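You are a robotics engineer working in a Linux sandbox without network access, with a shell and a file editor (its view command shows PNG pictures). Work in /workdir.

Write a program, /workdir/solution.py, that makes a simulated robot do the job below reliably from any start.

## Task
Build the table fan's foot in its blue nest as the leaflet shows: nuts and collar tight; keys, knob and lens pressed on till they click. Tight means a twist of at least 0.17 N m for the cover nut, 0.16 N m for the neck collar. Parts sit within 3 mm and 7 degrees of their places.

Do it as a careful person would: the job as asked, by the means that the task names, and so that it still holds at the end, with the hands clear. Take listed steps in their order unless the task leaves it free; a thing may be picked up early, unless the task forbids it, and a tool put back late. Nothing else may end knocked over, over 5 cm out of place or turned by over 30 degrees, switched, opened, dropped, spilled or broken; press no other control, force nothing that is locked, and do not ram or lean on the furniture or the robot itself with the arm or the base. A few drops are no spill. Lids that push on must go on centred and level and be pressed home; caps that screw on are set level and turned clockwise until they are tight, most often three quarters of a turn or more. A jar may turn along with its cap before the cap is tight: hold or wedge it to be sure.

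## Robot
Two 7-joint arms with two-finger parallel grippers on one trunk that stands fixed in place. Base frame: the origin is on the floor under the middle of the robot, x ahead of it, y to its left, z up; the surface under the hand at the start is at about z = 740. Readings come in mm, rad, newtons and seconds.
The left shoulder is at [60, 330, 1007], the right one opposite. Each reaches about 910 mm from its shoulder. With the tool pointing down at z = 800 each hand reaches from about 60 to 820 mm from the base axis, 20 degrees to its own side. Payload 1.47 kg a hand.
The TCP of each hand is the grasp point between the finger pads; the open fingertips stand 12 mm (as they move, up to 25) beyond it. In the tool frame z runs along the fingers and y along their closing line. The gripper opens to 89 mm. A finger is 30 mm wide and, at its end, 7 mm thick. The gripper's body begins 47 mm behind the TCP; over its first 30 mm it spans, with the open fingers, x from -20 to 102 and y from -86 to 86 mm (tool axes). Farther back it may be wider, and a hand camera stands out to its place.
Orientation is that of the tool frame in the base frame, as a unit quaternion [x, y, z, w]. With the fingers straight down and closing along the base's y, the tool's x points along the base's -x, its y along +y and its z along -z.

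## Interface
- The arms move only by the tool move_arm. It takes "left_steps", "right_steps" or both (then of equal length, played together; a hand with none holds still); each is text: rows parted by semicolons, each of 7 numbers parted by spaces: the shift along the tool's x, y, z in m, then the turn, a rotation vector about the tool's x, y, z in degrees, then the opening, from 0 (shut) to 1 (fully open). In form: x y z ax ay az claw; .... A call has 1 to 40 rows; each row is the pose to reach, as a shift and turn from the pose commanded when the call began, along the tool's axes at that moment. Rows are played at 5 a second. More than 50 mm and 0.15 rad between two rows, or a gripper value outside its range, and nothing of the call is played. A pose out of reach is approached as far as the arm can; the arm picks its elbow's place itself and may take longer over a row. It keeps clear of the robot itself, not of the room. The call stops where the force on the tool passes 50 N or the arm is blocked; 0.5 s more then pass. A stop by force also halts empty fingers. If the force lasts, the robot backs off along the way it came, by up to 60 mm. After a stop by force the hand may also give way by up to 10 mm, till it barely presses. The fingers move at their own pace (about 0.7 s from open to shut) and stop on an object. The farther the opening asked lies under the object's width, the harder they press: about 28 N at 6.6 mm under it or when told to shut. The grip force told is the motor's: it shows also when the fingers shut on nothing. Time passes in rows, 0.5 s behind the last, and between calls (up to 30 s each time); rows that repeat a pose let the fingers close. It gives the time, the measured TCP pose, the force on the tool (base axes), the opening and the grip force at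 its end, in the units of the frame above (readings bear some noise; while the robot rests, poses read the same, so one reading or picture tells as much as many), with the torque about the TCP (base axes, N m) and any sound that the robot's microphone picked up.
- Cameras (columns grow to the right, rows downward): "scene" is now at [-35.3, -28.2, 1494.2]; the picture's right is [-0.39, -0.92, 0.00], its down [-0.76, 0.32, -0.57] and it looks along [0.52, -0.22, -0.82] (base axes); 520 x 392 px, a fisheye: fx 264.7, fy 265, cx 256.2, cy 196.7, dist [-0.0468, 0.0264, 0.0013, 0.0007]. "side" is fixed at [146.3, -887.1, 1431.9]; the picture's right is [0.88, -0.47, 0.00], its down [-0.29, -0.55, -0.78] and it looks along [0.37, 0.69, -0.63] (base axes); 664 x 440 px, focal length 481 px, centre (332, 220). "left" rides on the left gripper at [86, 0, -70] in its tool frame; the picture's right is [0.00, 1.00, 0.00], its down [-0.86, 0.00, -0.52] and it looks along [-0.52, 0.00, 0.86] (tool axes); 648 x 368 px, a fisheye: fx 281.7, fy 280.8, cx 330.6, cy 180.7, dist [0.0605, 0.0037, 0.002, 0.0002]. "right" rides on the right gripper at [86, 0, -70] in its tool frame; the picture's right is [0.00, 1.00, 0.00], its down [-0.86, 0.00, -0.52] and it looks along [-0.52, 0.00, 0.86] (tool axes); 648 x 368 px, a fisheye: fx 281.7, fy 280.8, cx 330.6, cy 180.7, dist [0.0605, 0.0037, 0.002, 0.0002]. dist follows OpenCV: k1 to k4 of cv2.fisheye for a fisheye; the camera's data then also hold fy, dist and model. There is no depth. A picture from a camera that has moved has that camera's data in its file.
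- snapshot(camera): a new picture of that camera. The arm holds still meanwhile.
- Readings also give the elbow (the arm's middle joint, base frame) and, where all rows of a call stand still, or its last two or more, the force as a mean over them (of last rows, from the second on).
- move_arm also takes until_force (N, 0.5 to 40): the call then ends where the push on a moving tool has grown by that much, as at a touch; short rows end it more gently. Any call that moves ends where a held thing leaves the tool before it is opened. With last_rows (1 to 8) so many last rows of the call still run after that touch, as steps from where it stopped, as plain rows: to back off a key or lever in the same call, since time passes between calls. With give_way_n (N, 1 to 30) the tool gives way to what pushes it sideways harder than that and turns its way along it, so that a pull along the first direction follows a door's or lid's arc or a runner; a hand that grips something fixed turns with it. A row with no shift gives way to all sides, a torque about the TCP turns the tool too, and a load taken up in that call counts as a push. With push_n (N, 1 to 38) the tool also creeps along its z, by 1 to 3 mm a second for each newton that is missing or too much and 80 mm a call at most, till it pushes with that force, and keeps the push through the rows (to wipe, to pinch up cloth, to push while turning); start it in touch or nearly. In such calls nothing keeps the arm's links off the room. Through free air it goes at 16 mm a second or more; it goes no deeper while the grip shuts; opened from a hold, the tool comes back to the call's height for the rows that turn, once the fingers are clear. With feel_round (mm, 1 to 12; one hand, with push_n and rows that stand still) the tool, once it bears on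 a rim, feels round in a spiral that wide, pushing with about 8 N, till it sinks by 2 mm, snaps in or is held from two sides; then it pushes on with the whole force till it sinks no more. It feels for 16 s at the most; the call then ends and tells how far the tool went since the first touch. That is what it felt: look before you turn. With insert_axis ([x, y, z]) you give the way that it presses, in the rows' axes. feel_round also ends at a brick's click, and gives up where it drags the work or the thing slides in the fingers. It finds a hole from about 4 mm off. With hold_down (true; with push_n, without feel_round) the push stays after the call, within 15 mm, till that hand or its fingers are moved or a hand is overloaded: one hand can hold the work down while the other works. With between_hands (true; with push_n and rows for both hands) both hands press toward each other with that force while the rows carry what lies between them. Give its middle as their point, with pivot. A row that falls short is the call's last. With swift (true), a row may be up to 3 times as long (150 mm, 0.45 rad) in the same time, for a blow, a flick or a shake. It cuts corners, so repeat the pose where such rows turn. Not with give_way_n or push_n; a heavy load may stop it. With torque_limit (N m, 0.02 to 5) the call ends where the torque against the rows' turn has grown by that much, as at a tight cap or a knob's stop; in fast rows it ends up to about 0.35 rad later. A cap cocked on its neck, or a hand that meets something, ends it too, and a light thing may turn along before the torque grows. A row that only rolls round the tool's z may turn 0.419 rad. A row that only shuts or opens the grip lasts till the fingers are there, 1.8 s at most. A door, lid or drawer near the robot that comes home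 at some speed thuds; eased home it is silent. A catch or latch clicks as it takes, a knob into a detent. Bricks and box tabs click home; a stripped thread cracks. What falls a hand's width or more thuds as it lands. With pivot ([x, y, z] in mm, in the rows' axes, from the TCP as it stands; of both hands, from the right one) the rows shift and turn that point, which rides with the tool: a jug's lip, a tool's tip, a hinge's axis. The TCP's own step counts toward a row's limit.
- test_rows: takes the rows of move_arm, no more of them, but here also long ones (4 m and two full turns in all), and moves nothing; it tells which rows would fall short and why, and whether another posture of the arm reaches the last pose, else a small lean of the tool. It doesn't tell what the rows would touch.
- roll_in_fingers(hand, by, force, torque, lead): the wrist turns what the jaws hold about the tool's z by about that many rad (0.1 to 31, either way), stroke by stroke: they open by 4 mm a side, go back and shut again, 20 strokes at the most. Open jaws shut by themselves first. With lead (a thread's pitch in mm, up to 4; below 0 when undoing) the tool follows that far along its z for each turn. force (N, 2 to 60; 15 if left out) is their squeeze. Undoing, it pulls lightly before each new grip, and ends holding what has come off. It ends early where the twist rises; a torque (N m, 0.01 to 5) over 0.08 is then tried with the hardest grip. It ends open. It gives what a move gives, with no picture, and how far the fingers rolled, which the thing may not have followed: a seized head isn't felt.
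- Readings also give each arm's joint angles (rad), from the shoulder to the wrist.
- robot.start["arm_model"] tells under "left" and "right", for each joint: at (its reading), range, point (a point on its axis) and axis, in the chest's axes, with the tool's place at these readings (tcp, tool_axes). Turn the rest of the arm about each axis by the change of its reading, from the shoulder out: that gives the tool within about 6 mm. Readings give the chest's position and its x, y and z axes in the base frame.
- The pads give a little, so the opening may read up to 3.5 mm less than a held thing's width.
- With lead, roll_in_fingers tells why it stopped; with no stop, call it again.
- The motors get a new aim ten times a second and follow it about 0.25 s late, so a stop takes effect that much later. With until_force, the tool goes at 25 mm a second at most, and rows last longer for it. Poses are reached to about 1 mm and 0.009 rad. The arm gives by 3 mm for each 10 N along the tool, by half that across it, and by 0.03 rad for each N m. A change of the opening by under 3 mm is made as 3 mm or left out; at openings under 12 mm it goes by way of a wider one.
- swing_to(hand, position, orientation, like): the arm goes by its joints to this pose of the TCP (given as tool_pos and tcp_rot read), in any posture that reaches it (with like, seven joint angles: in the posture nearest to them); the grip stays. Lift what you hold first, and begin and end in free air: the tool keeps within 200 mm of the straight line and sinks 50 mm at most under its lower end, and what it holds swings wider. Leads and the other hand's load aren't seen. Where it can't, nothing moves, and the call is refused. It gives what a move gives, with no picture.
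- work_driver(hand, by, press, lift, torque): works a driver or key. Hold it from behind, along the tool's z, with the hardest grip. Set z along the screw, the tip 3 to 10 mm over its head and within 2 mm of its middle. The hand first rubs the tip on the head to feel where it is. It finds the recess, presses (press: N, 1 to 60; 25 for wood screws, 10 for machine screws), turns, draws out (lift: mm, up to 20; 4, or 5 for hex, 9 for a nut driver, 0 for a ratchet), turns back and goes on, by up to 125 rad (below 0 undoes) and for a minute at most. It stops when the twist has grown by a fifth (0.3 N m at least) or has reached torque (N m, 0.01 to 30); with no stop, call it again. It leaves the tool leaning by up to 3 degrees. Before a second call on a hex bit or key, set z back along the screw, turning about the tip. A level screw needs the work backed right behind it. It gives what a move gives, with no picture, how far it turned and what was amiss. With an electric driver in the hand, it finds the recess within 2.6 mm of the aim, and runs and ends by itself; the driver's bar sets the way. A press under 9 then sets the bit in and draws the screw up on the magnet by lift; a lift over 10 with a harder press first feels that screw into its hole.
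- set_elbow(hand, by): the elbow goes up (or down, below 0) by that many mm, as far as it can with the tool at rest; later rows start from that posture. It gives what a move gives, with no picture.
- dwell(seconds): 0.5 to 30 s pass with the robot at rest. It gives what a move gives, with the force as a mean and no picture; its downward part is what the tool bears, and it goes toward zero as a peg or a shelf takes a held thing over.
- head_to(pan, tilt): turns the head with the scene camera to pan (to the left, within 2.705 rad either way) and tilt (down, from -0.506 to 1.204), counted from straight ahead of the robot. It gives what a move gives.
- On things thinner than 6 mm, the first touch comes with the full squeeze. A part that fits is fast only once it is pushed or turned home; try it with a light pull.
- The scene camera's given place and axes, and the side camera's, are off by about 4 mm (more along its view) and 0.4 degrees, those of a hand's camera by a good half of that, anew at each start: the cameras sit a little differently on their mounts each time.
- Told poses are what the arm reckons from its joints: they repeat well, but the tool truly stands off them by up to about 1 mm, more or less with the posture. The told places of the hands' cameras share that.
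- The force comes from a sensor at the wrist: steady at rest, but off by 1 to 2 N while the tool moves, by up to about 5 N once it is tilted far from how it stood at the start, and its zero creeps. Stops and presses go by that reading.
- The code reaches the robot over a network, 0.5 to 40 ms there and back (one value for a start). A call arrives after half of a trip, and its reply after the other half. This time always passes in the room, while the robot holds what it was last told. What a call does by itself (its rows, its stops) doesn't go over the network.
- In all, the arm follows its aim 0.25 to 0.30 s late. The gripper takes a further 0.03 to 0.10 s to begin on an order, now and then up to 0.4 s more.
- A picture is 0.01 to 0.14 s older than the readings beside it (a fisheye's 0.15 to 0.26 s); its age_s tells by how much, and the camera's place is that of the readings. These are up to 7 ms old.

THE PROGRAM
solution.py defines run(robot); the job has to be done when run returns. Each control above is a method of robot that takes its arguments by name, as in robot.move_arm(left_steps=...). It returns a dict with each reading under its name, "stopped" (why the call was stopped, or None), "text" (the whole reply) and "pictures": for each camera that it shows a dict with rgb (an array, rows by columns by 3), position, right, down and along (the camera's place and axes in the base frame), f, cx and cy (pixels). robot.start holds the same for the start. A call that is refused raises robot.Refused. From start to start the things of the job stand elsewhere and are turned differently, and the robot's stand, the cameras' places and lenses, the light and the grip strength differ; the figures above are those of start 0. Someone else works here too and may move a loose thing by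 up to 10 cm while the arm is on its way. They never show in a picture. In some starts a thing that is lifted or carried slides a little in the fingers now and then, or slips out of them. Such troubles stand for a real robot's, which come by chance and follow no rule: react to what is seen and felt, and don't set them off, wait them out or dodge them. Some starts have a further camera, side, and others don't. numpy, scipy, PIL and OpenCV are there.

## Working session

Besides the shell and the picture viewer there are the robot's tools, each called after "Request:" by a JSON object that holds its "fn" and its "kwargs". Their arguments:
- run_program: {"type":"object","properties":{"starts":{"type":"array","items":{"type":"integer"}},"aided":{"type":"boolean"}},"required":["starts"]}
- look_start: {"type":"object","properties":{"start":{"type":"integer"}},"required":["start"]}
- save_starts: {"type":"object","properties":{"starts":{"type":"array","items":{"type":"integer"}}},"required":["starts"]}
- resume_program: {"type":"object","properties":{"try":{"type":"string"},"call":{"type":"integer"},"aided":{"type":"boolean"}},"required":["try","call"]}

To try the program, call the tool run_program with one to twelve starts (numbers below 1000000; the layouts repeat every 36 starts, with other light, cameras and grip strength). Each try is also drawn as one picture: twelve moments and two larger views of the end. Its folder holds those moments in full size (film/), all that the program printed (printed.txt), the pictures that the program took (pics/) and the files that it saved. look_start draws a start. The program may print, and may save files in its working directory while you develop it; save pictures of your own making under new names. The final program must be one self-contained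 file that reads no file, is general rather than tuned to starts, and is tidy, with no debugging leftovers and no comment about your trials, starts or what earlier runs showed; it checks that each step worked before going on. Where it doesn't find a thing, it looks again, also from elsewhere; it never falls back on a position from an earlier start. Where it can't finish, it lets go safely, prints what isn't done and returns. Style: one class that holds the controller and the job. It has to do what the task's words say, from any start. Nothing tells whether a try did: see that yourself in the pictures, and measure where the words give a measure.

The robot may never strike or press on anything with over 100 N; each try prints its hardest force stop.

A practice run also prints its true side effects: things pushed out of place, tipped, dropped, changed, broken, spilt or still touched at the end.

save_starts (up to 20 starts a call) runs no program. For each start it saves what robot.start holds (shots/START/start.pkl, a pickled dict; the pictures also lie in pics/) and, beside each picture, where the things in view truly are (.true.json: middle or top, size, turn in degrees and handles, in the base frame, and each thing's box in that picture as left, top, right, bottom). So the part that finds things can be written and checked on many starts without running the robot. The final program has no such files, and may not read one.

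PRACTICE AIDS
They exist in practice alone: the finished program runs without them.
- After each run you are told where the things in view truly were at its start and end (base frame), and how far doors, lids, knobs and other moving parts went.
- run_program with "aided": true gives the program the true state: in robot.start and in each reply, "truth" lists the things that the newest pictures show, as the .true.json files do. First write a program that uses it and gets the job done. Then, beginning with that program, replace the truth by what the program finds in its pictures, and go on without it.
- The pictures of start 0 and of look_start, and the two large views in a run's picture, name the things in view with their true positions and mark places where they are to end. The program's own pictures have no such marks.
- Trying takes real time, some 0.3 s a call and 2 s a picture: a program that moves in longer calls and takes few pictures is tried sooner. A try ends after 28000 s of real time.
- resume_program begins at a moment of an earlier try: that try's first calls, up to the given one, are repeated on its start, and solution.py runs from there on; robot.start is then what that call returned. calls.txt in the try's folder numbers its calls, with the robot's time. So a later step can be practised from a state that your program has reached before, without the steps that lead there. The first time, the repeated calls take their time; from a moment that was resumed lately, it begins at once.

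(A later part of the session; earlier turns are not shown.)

```bash
cd /workdir && ls && cat mk.sh && wc -l src/*.py && cat src/e_job.py
```

```text
base.py
ed.py
fitlib.py
geo.py
lib.py
m1.py
m2.py
m3.py
m4.py
m5.py
m6.py
mk.sh
nn.sh
pairs.py
pics
runs
shots
solution.py
src
start0
stats.py
t1.py
t2.py
t3.py
t4.py
t5.py
t6.py
t7.py
t8.py
t9.py
tmp
tools.py
v1.py
v2.py
v3.py
#!/bin/bash
# mk.sh [final | extra file]: builds lib.py and solution.py from src/
cd /workdir; cat src/[a-e]_*.py | grep -v '^ *self\.note(' > lib.py
if [ "$1" = final ]; then cp lib.py solution.py; else cat src/[a-e]_*.py src/z_debug.py $1 > solution.py; fi
python3 -c "import ast;ast.parse(open('solution.py').read());ast.parse(open('lib.py').read())"
  188 src/a_geometry.py
  286 src/b_models.py
  132 src/c_vision.py
  400 src/d_finding.py
  828 src/e_job.py
   52 src/z_debug.py
 1886 total


# --------------------------------------------------------------------------------------- the job

class Trouble(Exception):
    """Something went wrong that another attempt may mend."""


class Impasse(Exception):
    """The job cannot be finished."""


class FanFootBuilder:
    """Controls the two arms and does the job."""

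    def __init__(self, robot):
        self.robot = robot
        self.state = robot.start
        self.opening = {hand: FULL_OPENING for hand in HANDS}
        self.mount = {hand: np.eye(4) for hand in HANDS}
        self.nests = {}         # the nest's pose as each arm reckons it
        self.leaflet = None
        self.loose = []         # sightings of the parts on the bench
        self.built = []         # the fitted parts, with their poses in the nest
        self.hand = None        # the hand at work; the other one is parked
        self.load = None        # what it holds
        self.cramped = False    # whether its arm was stopped on a free way
        self.outdated = False   # whether the bench has to be looked over anew
        self.troubles = 0       # how often the present step has gone wrong
        self.clicked = False    # whether the load was heard to snap home

    # ---- moving

    @property
    def tool(self):
        pose = np.eye(4)
        pose[:3, :3] = Rotation.from_quat(self.state[f'{self.hand}_tcp_rot']).as_matrix()
        pose[:3, 3] = self.state[f'{self.hand}_tool_pos']
        return pose

    @property
    def width(self):
        return self.state[f'{self.hand}_grip_width']

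    @property
    def force(self):
        """The force on the tool, in its own axes."""
        return self.tool[:3, :3].T @ self.state[f'{self.hand}_contact_force']

    @property
    def nest(self):
        return self.nests[self.hand]

    def play(self, moves, **options):
        """Plays rows of shifts and turns in the tool's axes; tells why they were stopped."""
        claw = np.clip(self.opening[self.hand] / FULL_OPENING, 0, 1)
        rows = [[*np.divide(move[:3], 1000), *move[3:], claw] for move in moves]
        text = ';'.join(' '.join(f'{number:.5f}' for number in row) for row in rows)
        self.state = self.robot.move_arm(**{f'{self.hand}_steps': text}, **options)
        self.clicked |= 'snap' in self.state['text']
        if self.load and self.width < self.load.width - 5:
            name = self.load.kind.name
            self.note('  lost at', untwist(self.tool @ self.load.pose))
            self.leave_load(sure=False)
            raise Trouble(f'the {name} slipped out')
        return 'out of reach' if 'out of reach' in self.state['text'] else self.state['stopped']

    def stay(self, rows, **options):
        return self.play([np.zeros(6)] * rows, **options)

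    def turn_to(self, goal):
        """The turn about the vertical that leads to the pose, the way round that the wrist allows."""
        hand, start = self.hand, self.tool
        turn = wrap(yaw_of(goal) - yaw_of(start))
        if abs(swing_of(hand, goal)) > MOST_SWING + 5:
            return turn
        wrist = np.degrees(self.state[f'{hand}_joint angles'][6]) * np.sign(SHOULDER[hand][1])
        rough = azimuth(hand, goal[:3, 3]) + swing_of(hand, goal) - azimuth(hand, start[:3, 3]) - wrist
        return rough + wrap(turn - rough)

    def move(self, goal, pace=40.0, rest=0, **options):
        """Goes straight to a pose, by so many mm a row, and rests there for so many rows. Tells why
        it was stopped, if it was."""
        for _ in range(8):
            start, turn = self.tool, self.turn_to(goal)
            tilt = untwist(inverse(frame(yaw=turn) @ start) @ goal)[3:]
            shift = goal[:3, 3] - start[:3, 3]
            count = int(max(np.linalg.norm(shift) / pace, (abs(turn) + np.linalg.norm(tilt)) / 8)) + 1
            moves = []
            for share in np.arange(1, count + 1) / count:
                pose = frame(yaw=share * turn) @ start @ twist([0, 0, 0, *share * tilt])
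                pose[:3, 3] = start[:3, 3] + share * shift
                moves.append(untwist(inverse(start) @ pose))
            last = count + rest <= 40
            stopped = self.play(moves + moves[-1:] * rest if last else moves[:min(40, count // 2)], **options)
            if last or stopped:
                return stopped
        return 'no headway'

    def settle(self, goal, point=(0, 0, 0), within=0.25):
        """Trims the pose till that point of the tool stands over its place in the goal."""
        for _ in range(4):
            off = untwist(inverse(goal) @ self.tool)
            if (np.linalg.norm((carry(self.tool, point) - carry(goal, point))[:2]) < within
                    and abs(off[2]) < 0.7 and np.linalg.norm(off[3:]) < 0.35):
                return
            self.move(goal, rest=2)

    def push(self, force):
        """Pushes straight down with that force, giving way to the sides."""
        self.stay(5, push_n=force, give_way_n=2)

    def ease(self, idle):
        """Takes the strain off the tool; idle is what the sensor reads in free air."""
        for _ in range(4):
            if np.linalg.norm(self.force - idle) > 2.5:
                self.play([[*((self.force - idle) * GIVE), 0, 0, 0]] * 3)

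    def touch(self, goal, pace):
        """Goes down toward the pose till the lightest touch; gives the tool's height there."""
        for _ in range(4):
            before = self.tool[2, 3]
            if not self.move(goal, pace=pace, until_force=2) or before - self.tool[2, 3] < 0.4:
                break
        return self.tool[2, 3]

    @property
    def ceiling(self):
        """The height above which the way is free."""
        tallest = self.nest[2, 3] + max([TUBE.height + 6] + [top_of(item) for item in self.built])
        return max([tallest] + [top_of(item) for item in self.loose]) + 14

    def safe_height(self, tool):
        """The tool's height at which the fingers and their load pass over everything."""
        return self.ceiling + (tool[2, 3] - (tool @ self.load.pose)[2, 3] if self.load else 26)

    def rise(self):
        tool = self.tool
        if tool[2, 3] < self.safe_height(tool) - 3:
            self.move(frame(z=6) @ tool, pace=3)
            self.move(at_height(self.tool, self.safe_height(tool)), pace=25)

    def travel(self, goal, rest=0):
        """Goes over everything to the pose, or to above it. The hand turns only where it is away
        from the leaflet and does not lean steeply."""
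        self.rise()
        goal = at_height(goal, max(goal[2, 3], self.safe_height(goal)))
        for end in (self.tool, goal):
            via = end
            if is_steep(end):
                outward = end[:2, 3] - SHOULDER[self.hand][:2]
                near = end[:2, 3] - outward * max(1 - 600 / np.hypot(*outward), 0)
                via = tool_frame([*near, self.ceiling + 70], yaw_of(end))
            excess = carry(inverse(self.leaflet), via[:3, 3])[0] + 115
            if excess > 3 and via[2, 3] < self.leaflet[2, 3] + 300:
                via = frame(*-excess * self.leaflet[:2, 0]) @ via
            if via is not end:
                self.go(via)
        self.go(goal, rest=rest)

    def go(self, goal, **options):
        """A move through free air."""
        stopped = self.move(goal, **options)
        if stopped:
            self.cramped = True
            raise Trouble(f'the arm was stopped: {stopped}')

    def park(self):
        """Takes the hand aside and sets the elbow straight up."""
        position = [380, 1.6 * SHOULDER[self.hand][1], 1020]
        outward = azimuth(self.hand, position)
        goal = tool_frame(position, outward)
        if self.cramped:
            self.move(at_height(self.tool, position[2]))
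            self.move(goal)
        elif self.leaflet is not None:
            self.travel(goal)
        self.cramped = False
        try:
            self.state = self.robot.swing_to(
                hand=self.hand, position=position, like=[-abs(np.radians(outward)), 0, 0, 2, 0, 1, 0],
                orientation=Rotation.from_matrix(goal[:3, :3]).as_quat().tolist())
        except self.robot.Refused:
            self.note('NO SWING', np.array(self.state[f'{self.hand}_joint angles']), bool(self.load))
            self.go(goal)

    def use(self, hand):
        """Sets this hand to work, with its arm in a plain posture."""
        joints = self.state[f'{hand}_joint angles']
        if hand != self.hand or self.cramped or abs(joints[2]) > 0.7 or abs(joints[4]) > 2:
            self.park()
        self.hand = hand

    # ---- looking

    def picture(self):
        picture = self.robot.snapshot(camera=self.hand)['pictures'][self.hand]
        view = remounted(make_view(picture, self.tool, self.width), self.mount[self.hand])
        view.mask = unhidden(view)
        return view

    def picture_from(self, eye, heading, lean=0.0):
        tool = tool_frame((0, 0, 0), heading, lean)
        tool[:3, 3] = eye - carry(tool, CAMERA)
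        self.go(tool, rest=3)
        return self.picture()

    def calibrate(self, nest):
        """Finds the nest as this arm reckons it, and how the camera sits on its mount."""
        outward = azimuth(self.hand, nest[:3, 3])
        views = []
        for swing, out, back in ((-100, -10, 70), (0, -70, 70), (0, 40, 70), (100, -10, 70), (140, -70, 50)):
            eye = carry(frame(*nest[:3, 3], outward) @ frame(out, 0, 200, swing), [back, 0, 0])
            views.append(self.picture_from(eye, outward + swing))
        mount = dict(mount_slack=(2, 2, 2, 0.3, 0.3, 0.3), gap=3)
        guesses = [frame(*shift) @ nest for shift in level_grid((0, 0), (24, 24), 0, 12).reshape(-1, 3)]
        first = max((fit(views, NEST, guess, (10, 10, 2, 0, 0, 5), (16, 12, 8, 5), **mount) for guess in guesses),
                    key=lambda result: result.match)
        if first.match < 0.35:
            raise Trouble('the nest is not where it seemed to be')
        seat = carry(first.pose, [*LAMP_AT, LAMP_SEAT_TOP + tip_depth(0)])
        touch = tool_frame(seat, outward + 90)
        self.opening[self.hand] = 0
        self.go(frame(z=70) @ touch)
        self.go(frame(z=7) @ touch, rest=1)
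        self.move(frame(z=-8) @ touch, pace=1, until_force=3)
        nest = frame(z=self.tool[2, 3] - seat[2]) @ first.pose
        self.go(frame(z=70) @ touch)
        views = [remounted(view, first.mount) for view in views]
        second = fit(views, BASE, nest, (10, 10, 0, 0, 0, 5), (6, 4, 3, 2), **mount)
        if second.match < 0.45:
            raise Trouble('the nest was not felt where it was seen')
        self.mount[self.hand] = self.mount[self.hand] @ first.mount @ second.mount
        self.nests[self.hand] = second.pose
        self.note('calibrated', untwist(second.pose), second.match, untwist(self.mount[self.hand]))

    def sweep(self):
        """Pictures of this hand's half of the bench."""
        side = np.sign(SHOULDER[self.hand][1])
        self.opening[self.hand] = FULL_OPENING
        stations = ((-30, 10), (50, 22), (80, 36))
        return [self.picture_from(self.nest[:3, 3] + [ahead, side * aside, 310], 0, lean)
                for aside, row in ((140, stations), (390, stations[::-1])) for ahead, lean in row]

    def fixed_things(self):
        return [(NEST, self.nest), (OFF_BENCH, self.nest), (LEAFLET, self.leaflet),
                (BENCH_SOCKET, self.nest @ frame(*BENCH_SOCKET_AT, yaw=90))]

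    def nest_things(self, nest):
        return [(BASE, nest)] + [(item.kind.shape, nest @ item.pose) for item in self.built]

    def room(self, but=None, daring=0.0):
        """What the planning needs to know of the bench. With daring it keeps so much less
        clearance, and varies its choices."""
        loose = [(item.kind.shape, item.pose) for item in self.loose if item is not but]
        return Record(things=self.fixed_things() + self.nest_things(self.nest) + loose,
                      nest=self.nest, ceiling=self.ceiling, daring=daring)

    def take_stock(self, views, upset=None):
        """Finds the parts on the bench anew, but for those that are known to be astray."""
        kept = [item for item in self.loose if self.astray(item)]
        wanted = [step.kind for step in STEPS[len(self.built):]]
        self.loose = find_parts(views, wanted, self.nest, self.fixed_things(), kept, upset)

    def sightings_of(self, part):
        return [item for item in self.loose if item.kind.upright is part]

    def forget(self, item):
        self.loose = [other for other in self.loose if other is not item]

    def survey(self, upset=None):
        """Looks over the whole bench anew."""
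        self.park()
        views = []
        for hand in HANDS:
            self.use(hand)
            views += self.sweep()
        self.take_stock(views, upset)
        self.outdated = False

    def look_round(self, place):
        """Pictures of a place from three sides."""
        self.use(min(HANDS, key=lambda hand: np.linalg.norm(place - SHOULDER[hand]) - 100 * (hand == self.hand)))
        self.opening[self.hand] = FULL_OPENING
        outward = frame(*place[:2], self.ceiling + 26, azimuth(self.hand, place))
        views = []
        for swing in (-110, 0, 110):
            tools = [outward @ tool_frame((-inward, 0, 0), swing) for inward in range(0, 600, 20)]
            self.travel(next((tool for tool in tools if reaches(self.hand, tool) and clearance(
                carry(tool, hand_points(0, FULL_OPENING)), self.fixed_things()) > 8), tools[-1]), rest=3)
            views.append(self.picture())
        return views

    def fallen(self, part, pose):
        """About where a part comes to rest when it is let go in this pose."""
        covered = part.upright is COVER or self.pose_of(COVER) is not None
        level = in_nest(pose, self.nest) * (DECK if covered else PLATE + 5)
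        return frame(*pose[:2, 3], self.nest[2, 3] + level, yaw_of(pose))

    def identify(self, views, last, step):
        """The sighting of the step's part near its last one: in its place, flat on the bench, or tilted."""
        seat = self.nest @ self.seat_of(step)
        item = (in_nest(last.pose, self.nest) and find_on_seat(views, step, seat, self.nest_things(self.nest))
                or recognise(views, last, self.nest, self.fixed_things(), self.loose))
< truncated lines 354-556 >
...ive():
            self.leave_load(sure=False)
            return self.release(self.width + 8)
        if self.cramped:
            self.park()
        plan = self.load.plan
        stance = plan.pick
        if not in_nest(stance.pose, self.nest):
            self.regard_load_as(self.load.taken_as, plan.way)
        elif plan.fits:
            stance = stance_to_set_down(self.hand, self.load.kind, plan.way, stance.pose,
                                        [(self.hand, plan.way)], self.room()) or stance
        else:
            stance = plan.place
        self.set_down(stance)

    # ---- fitting

    def seat_of(self, step):
        """The step's place in the nest, following the part that carries it."""
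        if step.on is None:
            return step.seat
        planned = next(other.seat for other in STEPS if other.kind is step.on)
        return self.pose_of(step.on) @ inverse(planned) @ step.seat

    def rise_over(self, goal):
        """How much higher the tool stands than the goal."""
        return self.tool[2, 3] - goal[2, 3]

    def probe(self, goal):
        """Rests the load lightly on spots round the goal, where it now bears on a rim, till it
        sinks in; tells whether it did."""
        rim = self.tool[2, 3]
        for spot in PROBING_SPOTS:
            self.go(at_height(self.tool, rim + 2.5), pace=2)
            self.settle(at_height(goal, rim + 2.5) @ frame(*spot), self.load.pose[:3, 3])
            self.move(at_height(self.tool, rim - 4), pace=1, until_force=2)
            self.note('  tried', np.array(spot), untwist(inverse(goal) @ self.tool), self.force)
            if self.tool[2, 3] < rim - 2:
                return True
        return False

    def lower(self, step, goal, idle):
        """Lowers the load till it has found its way in."""
        def caught():
            self.note('  lowered', untwist(inverse(goal) @ self.tool), self.force - idle)
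            return self.clicked or self.rise_over(goal) < step.caught - step.seat[2, 3]

        for _ in range(7):
            self.move(at_height(self.tool, goal[2, 3] - 4), pace=1.2, until_force=3)
            if caught():
                return
            rim = self.tool[2, 3]
            self.push(step.nudge)
            self.push(step.nudge)
            self.ease(idle)
            if caught():
                return
            if self.tool[2, 3] > rim - 2 and not self.probe(goal):
                break
        raise Trouble(f'the {step.kind.name} did not go in')

    def press(self, most, idle):
        """Presses ever harder, up to that force, till the click is heard."""
        for force in np.linspace(8, most, most // 5):
            if not self.clicked:
                self.push(force)
                self.note('  press', force, self.tool[2, 3], self.force - idle, self.clicked)
        self.ease(idle)

    def click(self, step, pose, opening, idle):
        """Presses the part home: in the grip, and if that won't do, with the shut fingertips."""
        self.press(24, idle)
        self.release(opening)
        top = tool_frame(carry(pose, [0, 0, step.kind.height + tip_depth(0)]), yaw_of(self.tool))
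        for _ in range(2):
            if not self.clicked:
                self.go(frame(z=14) @ top, pace=4)
                self.release(0)
                self.settle(frame(z=6) @ top)
                self.move(frame(z=-3) @ top, pace=1, until_force=4)
                self.press(38, idle)

    def start_thread(self, step, idle):
        """Gives the load a third of a turn without letting go, and tries by a light pull that its
        thread has caught."""
        def turned(by):
            axis = (self.tool @ self.load.pose)[:3, 3]
            return frame(*axis, by) @ frame(*-axis) @ self.tool

        lacking = 125 - MOST_SWING - swing_of(self.hand, self.tool)
        if lacking > 0:
            self.go(turned(lacking))
        self.move(frame(z=-step.pitch / 3) @ turned(-120), rest=2, torque_limit=3 * step.torque)
        if not self.is_captive():
            raise Trouble(f'the thread of the {step.kind.name} did not catch')
        self.ease(idle)

    def reach_round(self, position, heading):
        """Opens the fingers round the load, if it is still there, and brings them to that place."""
        self.opening[self.hand] = min(self.width, self.load.width) + 9
        self.stay(3)
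        self.settle(tool_frame(position, heading))

    def centre(self, step, home):
        """Squeezes the load from two sides, so that it drops level onto its thread when let go."""
        position = [*home[:2], min(self.tool[2, 3], home[2] + step.thread)]
        for _ in range(2):
            self.reach_round(position, yaw_of(self.tool) + (90 if swing_of(self.hand, self.tool) < 45 else -90))
            self.shut()
            self.note('  centred', self.width, self.force); self.picture()

    def roll(self, by, **options):
        """Rolls the load between the fingers; gives how far, in rad."""
        self.state = self.robot.roll_in_fingers(hand=self.hand, by=by, force=20, **options)
        self.note('  rolled', self.tool[2, 3], self.state['text'])
        return self.state['fingers rolled']

    def screw(self, step, home):
        """Turns the load down its thread till a second try finds it tight; takes it off again if it
        binds early or never comes tight. home is where the tool is to end."""
        length = min(self.tool[2, 3] - home[2], step.thread)
        rolled, stops = 0.0, 0
        for _ in range(12):
            left = length - step.pitch * rolled / (2 * np.pi)
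            self.reach_round(home + [0, 0, max(left, 0)], yaw_of(self.tool))
            turn = self.roll(13, torque=1.6 * step.torque, lead=step.pitch)
            rolled += turn
            stops = 1 + stops * (turn < 0.6) if 'twist' in self.state['text'] else 0
            if stops == 2:
                break
        if stops == 2 and left < 2.2:
            return
        self.roll(-min(rolled + 4, 20), lead=-step.pitch)
        self.shut()
        raise Trouble(f'the {step.kind.name} did not screw down')

    def bring_over(self, step, stance, nest):
        """Holds the load just over its place. Gives that place, and the tool's pose for it."""
        part, load = step.kind, self.load
        seat = self.seat_of(step)
        seat = seat @ frame(yaw=wrap(yaw_of(stance.pose) - yaw_of(nest @ seat)))
        if step.torque and apart(self.tool @ load.pose, nest @ seat) < 3:
            nest = self.locate_nest([load.view], [(part.shape, self.tool @ load.pose)])
            return nest @ seat, at_height(self.tool, self.goal_for(nest @ seat)[2, 3])
        over = frame(z=step.entry - step.seat[2, 3] + 8)
        self.travel(self.goal_for(nest @ seat))
        for _ in range(3):
            if self.move(over @ self.goal_for(nest @ seat), pace=5, until_force=4):
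                self.go(frame(z=8) @ self.tool, pace=4)
            self.stay(3)
            view = self.picture()
            slide = slide_between(load.view, view, part, load.view.tool @ load.pose)
            self.note('  slide', slide, self.width)
            if abs(slide) < 1:
                break
            if part is not COVER:
                raise Trouble(f'the {part.name} has slid in the fingers')
            result = fit([view], part.shape, frame(z=-slide) @ self.tool @ load.pose,
                         (2, 2, 3, 1.5, 1.5, 2), (12, 9, 6, 4, 2.5))
            self.note('  refit', result.move, result.match)
            load.view, load.pose = view, inverse(self.tool) @ result.pose
            load.hold = inverse(load.pose)
        held = [(part.shape, self.tool @ load.pose)]
        if part is not COVER:
            nest = self.locate_nest([view], held, step.on)
        if step.on is SWITCH and step is not KEY_TRIAL:
            switch = nest @ self.pose_of(SWITCH)
            stems = fit([view], stems_and_keys(sum(key is item.kind for key in KEYS for item in self.built)),
                        switch, (1, 1, 0, 0, 0, 0.3), (4, 3, 2),
                        held + [(COVER.shape, nest @ self.pose_of(COVER))], gap=1)
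            self.note('  stems', stems.move, stems.match)
            nest = stems.pose @ inverse(switch) @ nest
        goal = self.goal_for(nest @ seat)
        self.settle(frame(z=-5) @ over @ goal, load.pose[:3, 3])
        return nest @ seat, goal

    def try_key(self, step, plan, nest):
        """Rests the key on a stem, too lightly for it to click, and puts it back on the bench.
        Gives how far it slid down."""
        goal = frame(z=step.entry - step.seat[2, 3]) @ self.bring_over(step, plan.place, nest)[1]
        self.go(frame(z=3) @ goal @ frame(y=5), pace=3)
        top = self.touch(frame(z=-3) @ goal @ frame(y=5), 0.6)
        sinking = self.probe(goal) and top - self.touch(at_height(self.tool, top - 10), 0.3)
        self.note('  sinking', sinking, self.force, self.clicked)
        self.move(at_height(self.tool, top + 3), pace=2)
        if sinking < 4.5:
            raise Trouble('the key did not go onto the stem')
        self.put_back()
        return sinking

    def assemble(self, step, plan, nest):
        """Lowers the load into its place, makes it fast and checks that it is."""
        part = step.kind
        seat, goal = self.bring_over(step, plan.place, nest)
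        idle, self.clicked = self.force, False
        self.lower(step, goal, idle)
        self.ease(idle)
        if step.torque:
            home = np.r_[seat[:2, 3], goal[2, 3]]
            if part is COLLAR:
                self.centre(step, home)
            else:
                self.start_thread(step, idle)
            self.screw(step, home)
        if step.clicks:
            self.click(step, seat, plan.place.opening, idle)
        else:
            self.release(plan.place.opening)
        self.rise()
        self.opening[self.hand] = FULL_OPENING
        self.go(at_height(goal, self.tool[2, 3]), rest=3)
        pose = self.inspect(step, nest)
        if step.clicks and not self.clicked or pose is None:
            self.loose.append(Record(kind=part, pose=seat, sure=False))
            raise Trouble(f'the {part.name} does not sit in its place')
        self.built.append(Record(kind=part, pose=pose))

    def inspect(self, step, nest):
        """The part's pose in the nest as the camera sees it, or None if it is not in its place."""
        part, seat = step.kind, self.seat_of(step)
        if step.clicks or step.torque:
            return seat
        views = [self.picture()]
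        self.go(self.tool @ frame(-70), rest=3)
        views.append(self.picture())
        if part is not COVER:
            nest = self.locate_nest(views, [(part.shape, nest @ seat)])
        result = measure(views, part, nest @ seat, 1.5, 0.3, (6, 4, 2.5), self.nest_things(nest))
        self.note('  inspected', result.move, result.match)
        if result.match > 0.15 and np.hypot(*result.move[:2]) < 3 and abs(result.move[5]) < 7:
            return at_height(inverse(nest) @ result.pose, seat[2, 3])
        return None

    def carry_out(self, step, action):
        """Takes the step's part and does the action with it, trying anew after any trouble."""
        self.troubles = 0
        for _ in range(24):
            try:
                if self.load:
                    self.put_back()
                item, plan = self.plan(step)
                self.note(step.kind.name, plan.hand, {k: v for k, v in vars(plan.way).items() if k in ('width', 'aside')}, plan.way.lean, plan.fits, untwist(item.pose), plan.merit)
                self.use(plan.hand)
                nest = self.nest
                if step.kind is COVER and plan.fits:
                    self.opening[self.hand] = FULL_OPENING
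                    self.travel(plan.place.tool, rest=3)
                    nest = self.locate_nest([self.picture()])
                if self.take(item, plan):
                    if plan.fits:
                        return action(step, plan, nest)
                    self.fetch(plan)
            except (Trouble, self.robot.Refused) as trouble:
                print(f'Trying again: {trouble}')
                self.note('TROUBLE', trouble); self.picture()
                self.troubles += 1
                self.outdated |= self.troubles % 3 == 0
        raise Impasse(f'the {step.kind.name} could not be fitted')

    def set_switch_right(self, step):
        """Turns the fitted switch round till its stems suit the keys."""
        enough = FREE_SINKING
        for _ in range(6):
            sinking = self.carry_out(KEY_TRIAL, self.try_key)
            if sinking > enough:
                return
            enough = min(FREE_SINKING, sinking + 0.7)
            self.loose.append(Record(kind=SWITCH, pose=self.nest @ self.built.pop().pose, sure=True))
            self.carry_out(step, self.assemble)
        raise Impasse('the keys do not suit the switch either way round')

    def prepare(self):
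        """Finds the nest, the leaflet and the parts."""
        for self.hand in HANDS:
            self.park()
        for pan, tilt in ((0, 0.95), (0.3, 0.8), (-0.3, 0.8), (0, 1.15)):
            self.robot.head_to(pan=pan, tilt=tilt)
            self.robot.dwell(seconds=0.5)
            nest = find_nest(make_view(self.robot.snapshot(camera='scene')['pictures']['scene']), 740)
            try:
                if nest is None:
                    raise Trouble('the nest is not in sight')
                views = []
                for hand in sorted(HANDS, key=lambda hand: hand != self.hand):
                    self.use(hand)
                    self.calibrate(nest)
                    views += self.sweep()
                self.leaflet = find_leaflet(views, self.nest)
                if self.leaflet is None:
                    raise Trouble('the leaflet is not in sight')
                return self.take_stock(views)
            except (Trouble, self.robot.Refused) as trouble:
                print(f'Looking again: {trouble}')
                self.park()
        raise Impasse('the work place was not found')

    def clear_away(self):
        """Sets down what the hand still holds, and parks it."""
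        for _ in range(3):
            try:
                if self.load:
                    self.put_back()
                return self.park()
            except (Trouble, self.robot.Refused) as trouble:
                print(f'The hand is not clear yet: {trouble}')

    def build(self):
        try:
            self.prepare()
            for step in STEPS:
                self.carry_out(step, self.assemble)
                if step.kind is SWITCH:
                    self.set_switch_right(step)
        except (Impasse, Trouble, self.robot.Refused) as reason:
            print(f'Giving up: {reason}')
            print('Not done:', ', '.join(step.kind.name for step in STEPS[len(self.built):]))
        self.clear_away()


def run(robot):
    FanFootBuilder(robot).build()
```

```bash
cd /workdir && sed -n 290,500p src/e_job.py
```

```text
                carry(tool, hand_points(0, FULL_OPENING)), self.fixed_things()) > 8), tools[-1]), rest=3)
            views.append(self.picture())
        return views

    def fallen(self, part, pose):
        """About where a part comes to rest when it is let go in this pose."""
        covered = part.upright is COVER or self.pose_of(COVER) is not None
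        level = in_nest(pose, self.nest) * (DECK if covered else PLATE + 5)
        return frame(*pose[:2, 3], self.nest[2, 3] + level, yaw_of(pose))

    def identify(self, views, last, step):
        """The sighting of the step's part near its last one: in its place, flat on the bench, or tilted."""
        seat = self.nest @ self.seat_of(step)
        item = (in_nest(last.pose, self.nest) and find_on_seat(views, step, seat, self.nest_things(self.nest))
                or recognise(views, last, self.nest, self.fixed_things(), self.loose))
        if item and item.score > 0.42:
            return item
        near = self.fallen(step.kind, (item or last).pose)
        other = hunt(views, step.kind, near, [(BENCH, self.nest), *self.room().things])
        return other if other and not (item and abs(top_of(other) - top_of(item)) < 4.5) else item

    def examine(self, item, step):
        """Finds out where and how a part has come to lie, and forgets it if it is not near."""
        self.forget(item)
        for _ in range(3):
            last, views = item, self.look_round(item.pose[:3, 3])
            item = self.identify(views, last, step)
            if item is None:
                return
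            self.note('  examined', ([id(k) for k in step.kind.postures] + [id(item.kind)]).index(id(item.kind)) - len(step.kind.postures), untwist(item.pose), (item.pose @ item.kind.lie)[:3, 2], item.score, getattr(item, 'match', 0), getattr(item, 'proof', 0))
            if apart(item.pose, last.pose) < 30:
                break
        self.loose.append(item)

    def seek(self, step):
        """Sure sightings of the step's part. If it is missing, it is sought in the nest and then
        all over the bench."""
        part = step.kind
        if self.outdated:
            self.survey()
        for item in self.sightings_of(part):
            if not item.sure:
                self.examine(item, step)
        if not self.sightings_of(part):
            self.examine(Record(kind=part, pose=self.fallen(part, self.nest @ frame(*step.seat[:2, 3] / 2))), step)
        if not self.sightings_of(part):
            self.survey(upset=part)
            for item in self.sightings_of(part):
                self.examine(item, step)
        return self.sightings_of(part)

    def pose_of(self, part):
        return next((item.pose for item in self.built if item.kind is part), None)

    def locate_nest(self, views, others=(), by=None):
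        """The nest's pose in these views, which takes out the arm's error in this posture.

        It is told by the cover once that is on, else by the fitted part given, else by the base.
        """
        by = by if self.pose_of(COVER) is None else COVER
        shape, offset = (BASE, np.eye(4)) if by is None else (by.shape, self.pose_of(by))
        others = [*others, *self.nest_things(self.nest)]
        result = fit(views, shape, self.nest @ offset, (1.5, 1.5, 1, 0.15, 0.15, 0.5), (6, 4, 2.5),
                     [thing for thing in others if thing[0] is not shape], gap=2.5)
        self.note('  nest', result.move, result.match)
        if result.match < 0.25:
            raise Trouble('the foot does not look as it was left')
        return result.pose @ inverse(offset)

    def astray(self, item):
        """Whether a loose part does not simply stand on the bench."""
        return not stands(item.kind) or in_nest(item.pose, self.nest)

    def spot_again(self, item, view):
        """Finds a part anew from close by; it may have been moved. Where it still stands, its
        edges will do without its colour."""
        part, bench = item.kind, self.nest[2, 3]
        near, far = (candidates([view], part, item.pose[:2, 3], (half, half), bench, self.fixed_things(), count)
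                     for half, count in ((12, 1), (130, 4)))
        for seen in near + [sighting([view], part, at_height(item.pose, bench))] + far:
            self.note('  seen', untwist(inverse(item.pose) @ seen.pose), seen.match, seen.score)
            if ((seen.score > LEAST_SCORE or seen.match > 0.45 and apart(seen.pose, item.pose) < 4)
                    and not any(overlap(seen, other) for other in self.loose if other is not item)):
                item.pose = seen.pose
                return
        raise Trouble(f'the {part.name} is not where it was')

    # ---- taking and setting down

    def plan(self, step):
        """Chooses the part, hand and grip for a step, or a way to make the part handy first."""
        part, items = step.kind, self.seek(step)
        astray = [item for item in items if self.astray(item)]
        seat = self.nest @ self.seat_of(step)
        for daring in range(min(self.troubles // 2, 3), 4):
            for planner in (turning_plans if astray and part is SWITCH else direct_plans, fetch_plans):
                plans = [(item, plan) for item in astray or items if stands(item.kind) or planner is fetch_plans
                         for room in [self.room(item, daring)]
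                         for plan in planner(item.kind, item.pose, stances_in_nest(part, seat, room), room)]
                if plans:
                    return max(plans, key=lambda entry: entry[1].merit + 0.5 * (entry[1].hand == self.hand))
        for item in items:
            self.forget(item)
        raise Trouble(f'no {part.name} was found within reach')

    def take(self, item, plan):
        """Grips the part and measures how it sits in the hand. False if it stood elsewhere."""
        part, way, hold = item.kind, plan.way, plan.way.hold
        self.opening[self.hand] = plan.pick.opening
        self.rise()
        look = tool_frame(plan.pick.tool[:3, 3], yaw_of(plan.pick.tool), max(way.lean, 0))
        looks = [at_height(look @ frame(back), self.safe_height(look)) for back in (-50, -25, 0)]
        self.travel(next((look for look in looks if reaches(self.hand, look)), looks[-1]), rest=3)
        views = [self.picture()]
        before, item.sure = item.pose, False
        if not self.astray(item):
            self.spot_again(item, views[0])
        turn = wrap(yaw_of(item.pose) - yaw_of(plan.pick.pose), part.period) if part.period else 0
        if apart(item.pose, before) > 4 or abs(turn) > 6:
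            item.sure = True
            return False
        pose = frame(*item.pose[:3, 3], yaw_of(plan.pick.pose) + turn)
        above = part.height - way.tips + 10
        self.go(at_height(pose @ hold, self.tool[2, 3]))
        if (self.move(frame(z=above) @ pose @ hold, pace=5, until_force=5)
                or self.move(pose @ hold, pace=3, rest=3, until_force=4)):
            short = self.rise_over(pose @ hold)
            if short > (8 if self.astray(item) else 2.5):
                self.outdated = not self.astray(item)
                raise Trouble(f'the fingers met something on the way to the {part.name}')
            hold = frame(z=short + 2) @ hold
            self.go(pose @ hold, rest=3)
        views.append(self.picture())
        last = measure(views[1:], part, pose, 2, 0, (6, 4, 2.5))
        both = measure(views, part, pose, 1.5, 1, (5, 3, 2.5))
        self.note('  astride', last.move, last.match, both.move, both.match)
        if not self.astray(item) and (last.match < 0.12 or np.hypot(*last.move[:2]) > 3):
            raise Trouble(f'the {part.name} is not between the fingers')
        pose = both.pose
        self.settle(pose @ hold, within=0.6)
        self.shut()
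        if not (self.width > 7 if self.astray(item) else -4.5 < self.width - way.width < 2):
            self.release(plan.pick.opening)
            raise Trouble(f'the {part.name} was not gripped well')
        self.forget(item)
        view = self.picture()
        square = self.tool @ inverse(hold)
        across = self.tool[:3, 1]
        centred = frame(*pose[:3, 3] + across * (across @ (square - pose)[:3, 3]), yaw_of(square))
        gripped = measure([view], part, centred, 1, 0, (2.5,))
        self.load = Record(kind=part, taken_as=part, hold=way.hold, pose=inverse(self.tool) @ gripped.pose,
                           width=self.width, view=view, plan=plan)
        self.note('  gripped', self.width, gripped.move, gripped.match, untwist(hold @ self.load.pose))
        return True

    def regard_load_as(self, part, way):
        """From now on the load counts as being in that posture, and held in that way."""
        load = self.load
        if part is not load.kind:
            load.kind, load.pose, load.hold = part, load.pose @ load.hold @ inverse(way.hold), way.hold

    def shut(self):
        self.opening[self.hand] = 0
        self.stay(5)

    def release(self, opening):
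        self.load = None
        self.opening[self.hand] = opening
        self.stay(3)

    def goal_for(self, pose):
        """The tool's pose that brings the load to this one, with the lean at which it was taken."""
        goal = frame(yaw=yaw_of(pose @ inverse(self.load.pose)) - yaw_of(self.load.hold)) @ self.load.hold
        goal[:3, 3] += pose[:3, 3] - (goal @ self.load.pose)[:3, 3]
        return goal

    def leave_load(self, sure):
        """Notes that the load is now loose under the hand, and whether its posture is sure."""
        pose = self.fallen(self.load.kind, self.tool @ self.load.pose)
        self.loose.append(Record(kind=self.load.kind, pose=pose, sure=sure))
        self.load = None

    def set_down(self, stance):
        """Sets the load on the bench and lets go."""
        goal = self.goal_for(stance.pose)
        self.travel(goal)
        if not self.move(frame(z=14) @ goal, pace=5, until_force=4):
            self.move(frame(z=-6) @ goal, pace=1.2, until_force=3)
        self.note('  set down', untwist(self.tool @ self.load.pose))
        self.leave_load(sure=stands(self.load.taken_as) and self.rise_over(goal) < 4)
        self.release(stance.opening)
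        self.rise()

    def is_captive(self):
        """Whether the load has passed over the tube or, as a light pull shows, has caught its thread."""
        start = self.tool
        pose = inverse(self.nest) @ start @ self.load.pose
        for step in STEPS:
            if step.torque and step.kind is self.load.kind.upright and apart(pose, step.seat) < 8:
                if pose[2, 3] + step.kind.height < step.entry:
                    return True
                self.move(frame(z=4) @ start, pace=1, until_force=4)
                self.note('  pulled', self.rise_over(start), self.force)
                return self.rise_over(start) < 2.5
        return False

    def fetch(self, plan):
        """Sets the load down where it is handier, after a quarter turn if the grip is for that."""
        if self.is_captive():
            raise Trouble(f'the {self.load.kind.name} is held in its place')
        self.rise()
```

```bash
cd /workdir && sed -n 500,525p src/e_job.py; cat src/z_debug.py; cat tmp/x4.py tmp/x8.py; grep -n "STEPS" -A32 src/b_models.py | head -70
```

```text
        self.rise()
        self.regard_load_as(*once_lifted(self.load.kind, plan.way))
        self.set_down(plan.place)

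    def put_back(self):
        """Sets the load down where it was taken or, if that was in the nest, on clear bench. One
        that is held in its place is left there."""
        if self.is_captive():
            self.leave_load(sure=False)
            return self.release(self.width + 8)
        if self.cramped:
            self.park()
        plan = self.load.plan
        stance = plan.pick
        if not in_nest(stance.pose, self.nest):
            self.regard_load_as(self.load.taken_as, plan.way)
        elif plan.fits:
            stance = stance_to_set_down(self.hand, self.load.kind, plan.way, stance.pose,
                                        [(self.hand, plan.way)], self.room()) or stance
        else:
            stance = plan.place
        self.set_down(stance)

    # ---- fitting

    def seat_of(self, step):


import pickle as _pickle, time as _time, sys as _sys
np.set_printoptions(suppress=True, linewidth=250, precision=2)
_log = []
_saves = {}
def _fmt(w):
    if isinstance(w, (float, np.floating)): return f'{w:.2f}'
    if isinstance(w, (np.ndarray, list)): return '[' + ' '.join(f'{x:.1f}' if abs(x) > 30 else f'{x:.2f}' for x in np.ravel(w)) + ']'
    return str(w)
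def _extra(text):
    return [l for l in text.split('\n') if not l.startswith(('time_s', 'left_', 'right_', 'chest', 'head pan', 'left joints', 'right joints')) and 'as much as was asked' not in l and l.strip()]
_out = open('notes.txt', 'w')
def _note(self, *words):
    words = [' / '.join(_extra(w)) if isinstance(w, str) and '\n' in w else w for w in words]
    _out.write(f'{self.state["time_s"]:6.1f} #{self.robot.n} ' + ' '.join(map(_fmt, words)) + '\n'); _out.flush()
FanFootBuilder.note = _note
_picture, _carry_out = FanFootBuilder.picture, FanFootBuilder.carry_out
def _pic(self):
    v = _picture(self)
    f = _sys._getframe(1); names = []
    while f and len(names) < 4:
        names.append(f.f_code.co_name); f = f.f_back
    _log.append(dict({k: x for k, x in vars(v).items() if k not in ('colour', 'tones', 'mask')}, hand=self.hand, where=names, time=self.state['time_s'], step=len(self.built), call=self.robot.n,
                     held=self.load and self.load.pose, nest=self.nests.get(self.hand), built=[(i.kind.name, i.pose) for i in self.built], loose=[(i.kind.name, i.pose) for i in self.loose]))
    return v
FanFootBuilder.picture = _pic
class _Spy:
    def __init__(self, robot): self.r, self.n, self.b = robot, 0, None
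    def __getattr__(self, name):
        a = getattr(self.r, name)
        if not callable(a) or name == 'Refused': return a
        def call(*x, **k):
            self.n += 1
            out = a(*x, **k)
            if out.get('time_s', 0) > CAP or self.n > 3500 or len(self.b.built) >= LAST or self.b.troubles > MOST: raise _Stop()
            if name == 'roll_in_fingers' and not _saves: _saves['keys'] = list(out); _out.write(str([k for k in out if not k.startswith(('left', 'right'))]) + '\n')
            if name not in ('snapshot', 'roll_in_fingers'):
                for l in _extra(out['text']): _out.write(f'{out["time_s"]:6.1f} #{self.n}     >> {l[:400]}\n')
            return out
        return call
class _Stop(BaseException): pass
LAST = 99; CAP = 4200; MOST = 99
def run(robot):
    spy = _Spy(robot); b = spy.b = FanFootBuilder(spy); t = _time.time()
    try:
        b.build()
    except _Stop:
        _sys.stdout.write('cut short\n')
    finally:
        _pickle.dump(dict(log=_log, nest=b.nests, mount=b.mount, saves=_saves), open('log.pkl', 'wb')); _out.close(); _sys.stdout.write(f'built {len(b.built)} real {round(_time.time() - t)} cpu {round(_time.process_time())}\n')
_ALL = list(STEPS)

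STEPS[:] = [_ALL[i] for i in (0, 3, 4, 5, 6, 7, 10, 13, 15, 16)]
def _take_stock(self, views):
    self.loose = find_parts(views, [s.kind for s in _ALL], self.nest, self.fixed_things())[0]
FanFootBuilder.take_stock = _take_stock
# drop practice over the nest
_bring = FanFootBuilder.bring_over
_dropped = set(); SHARE = 0.4; CAP = 4000; MOST = 9
def print(*a): pass
def _bring_over(self, step, stance, nest):
    index = len(self.built) + 100 * (step is KEY_TRIAL)
    rng = np.random.default_rng([int(self.nests['left'][0, 3] * 100), index])
    if index not in _dropped and rng.random() < SHARE * (0.5 if step.kind is WEIGHT else 1):
        _dropped.add(index)
        goal = at_height(self.goal_for(stance.pose), self.tool[2, 3])
        way = self.tool[:3, 3] - goal[:3, 3]; back = max(0, rng.uniform(-15, 70))
        via = self.tool if back else goal; via[:3, 3] = goal[:3, 3] + back * way / np.linalg.norm(way)
        self.travel(via)
        self.note('DROP', step.kind.name, back, carry(inverse(self.nest), (self.tool @ self.load.pose)[:3, 3]))
        self.opening[self.hand] = min(self.width + 6, 89); self.play([[0, 0, 0, 0, 0, 0], [*rng.normal(0, 6, 2), 0, 0, 0, 0]])
        self.opening[self.hand] = 0; self.stay(5)
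    return _bring(self, step, stance, nest)
FanFootBuilder.bring_over = _bring_over
CAP = 330; SHARE = 2
268:STEPS = [*[step(WEIGHT, at, PLATE, 63.5) for at in STUDS],
269-         step(CAPACITOR, CAPACITOR_AT, PLATE, 24), step(TERMINAL, TERMINAL_AT, PLATE, 24),
270-         step(LAMP, LAMP_AT, PLATE, LAMP_SEAT_TOP),
271-         step(SWITCH, SWITCH_AT, PLATE, 24), step(TIMER, TIMER_AT, PLATE, 24),
272-         step(COVER, (0, 0), PLATE, 45),
273-         *[step(NUT, at, DECK, 63.5, 61.5, torque=0.17, pitch=1.0, thread=6) for at in STUDS],
274-         *[step(key, np.add(SWITCH_AT, (x, 0)), 55.5, 63.5, 60.5, SWITCH, clicks=True)
275-           for key, x in zip(KEYS, STEMS)],
276-         step(RING, TIMER_AT, DECK, 60, nudge=4), step(LENS, LAMP_AT, DECK, 62, 59, clicks=True),
277-         step(KNOB, TIMER_AT, 60.5, 69, 66, TIMER, clicks=True),
278-         step(TUBE, NECK_AT, DECK, 76),
279-         step(COLLAR, NECK_AT, 67, 124, 80, nudge=4, torque=0.16, pitch=1.5, thread=4.5)]
280-
281-# The switch looks the same both ways round, but each stem has a catch only for its own key. The
282-# first key is tried on the stem at the other end: if it meets its catch there, the switch is turned.
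283-KEY_TRIAL = step(KEYS[0], np.add(SWITCH_AT, (STEMS[-1], 0)), 55, 63.5, on=SWITCH)
284-FREE_SINKING = 7.6                  # a key sinks farther than this on a stem that is not its own
285-PROBING_SPOTS = sorted(((0.8 * x, 0.8 * y) for x in range(-3, 4) for y in range(-3, 4) if x * x + y * y < 11),
286-                       key=lambda spot: np.hypot(spot[0], 1.3 * spot[1]))
```

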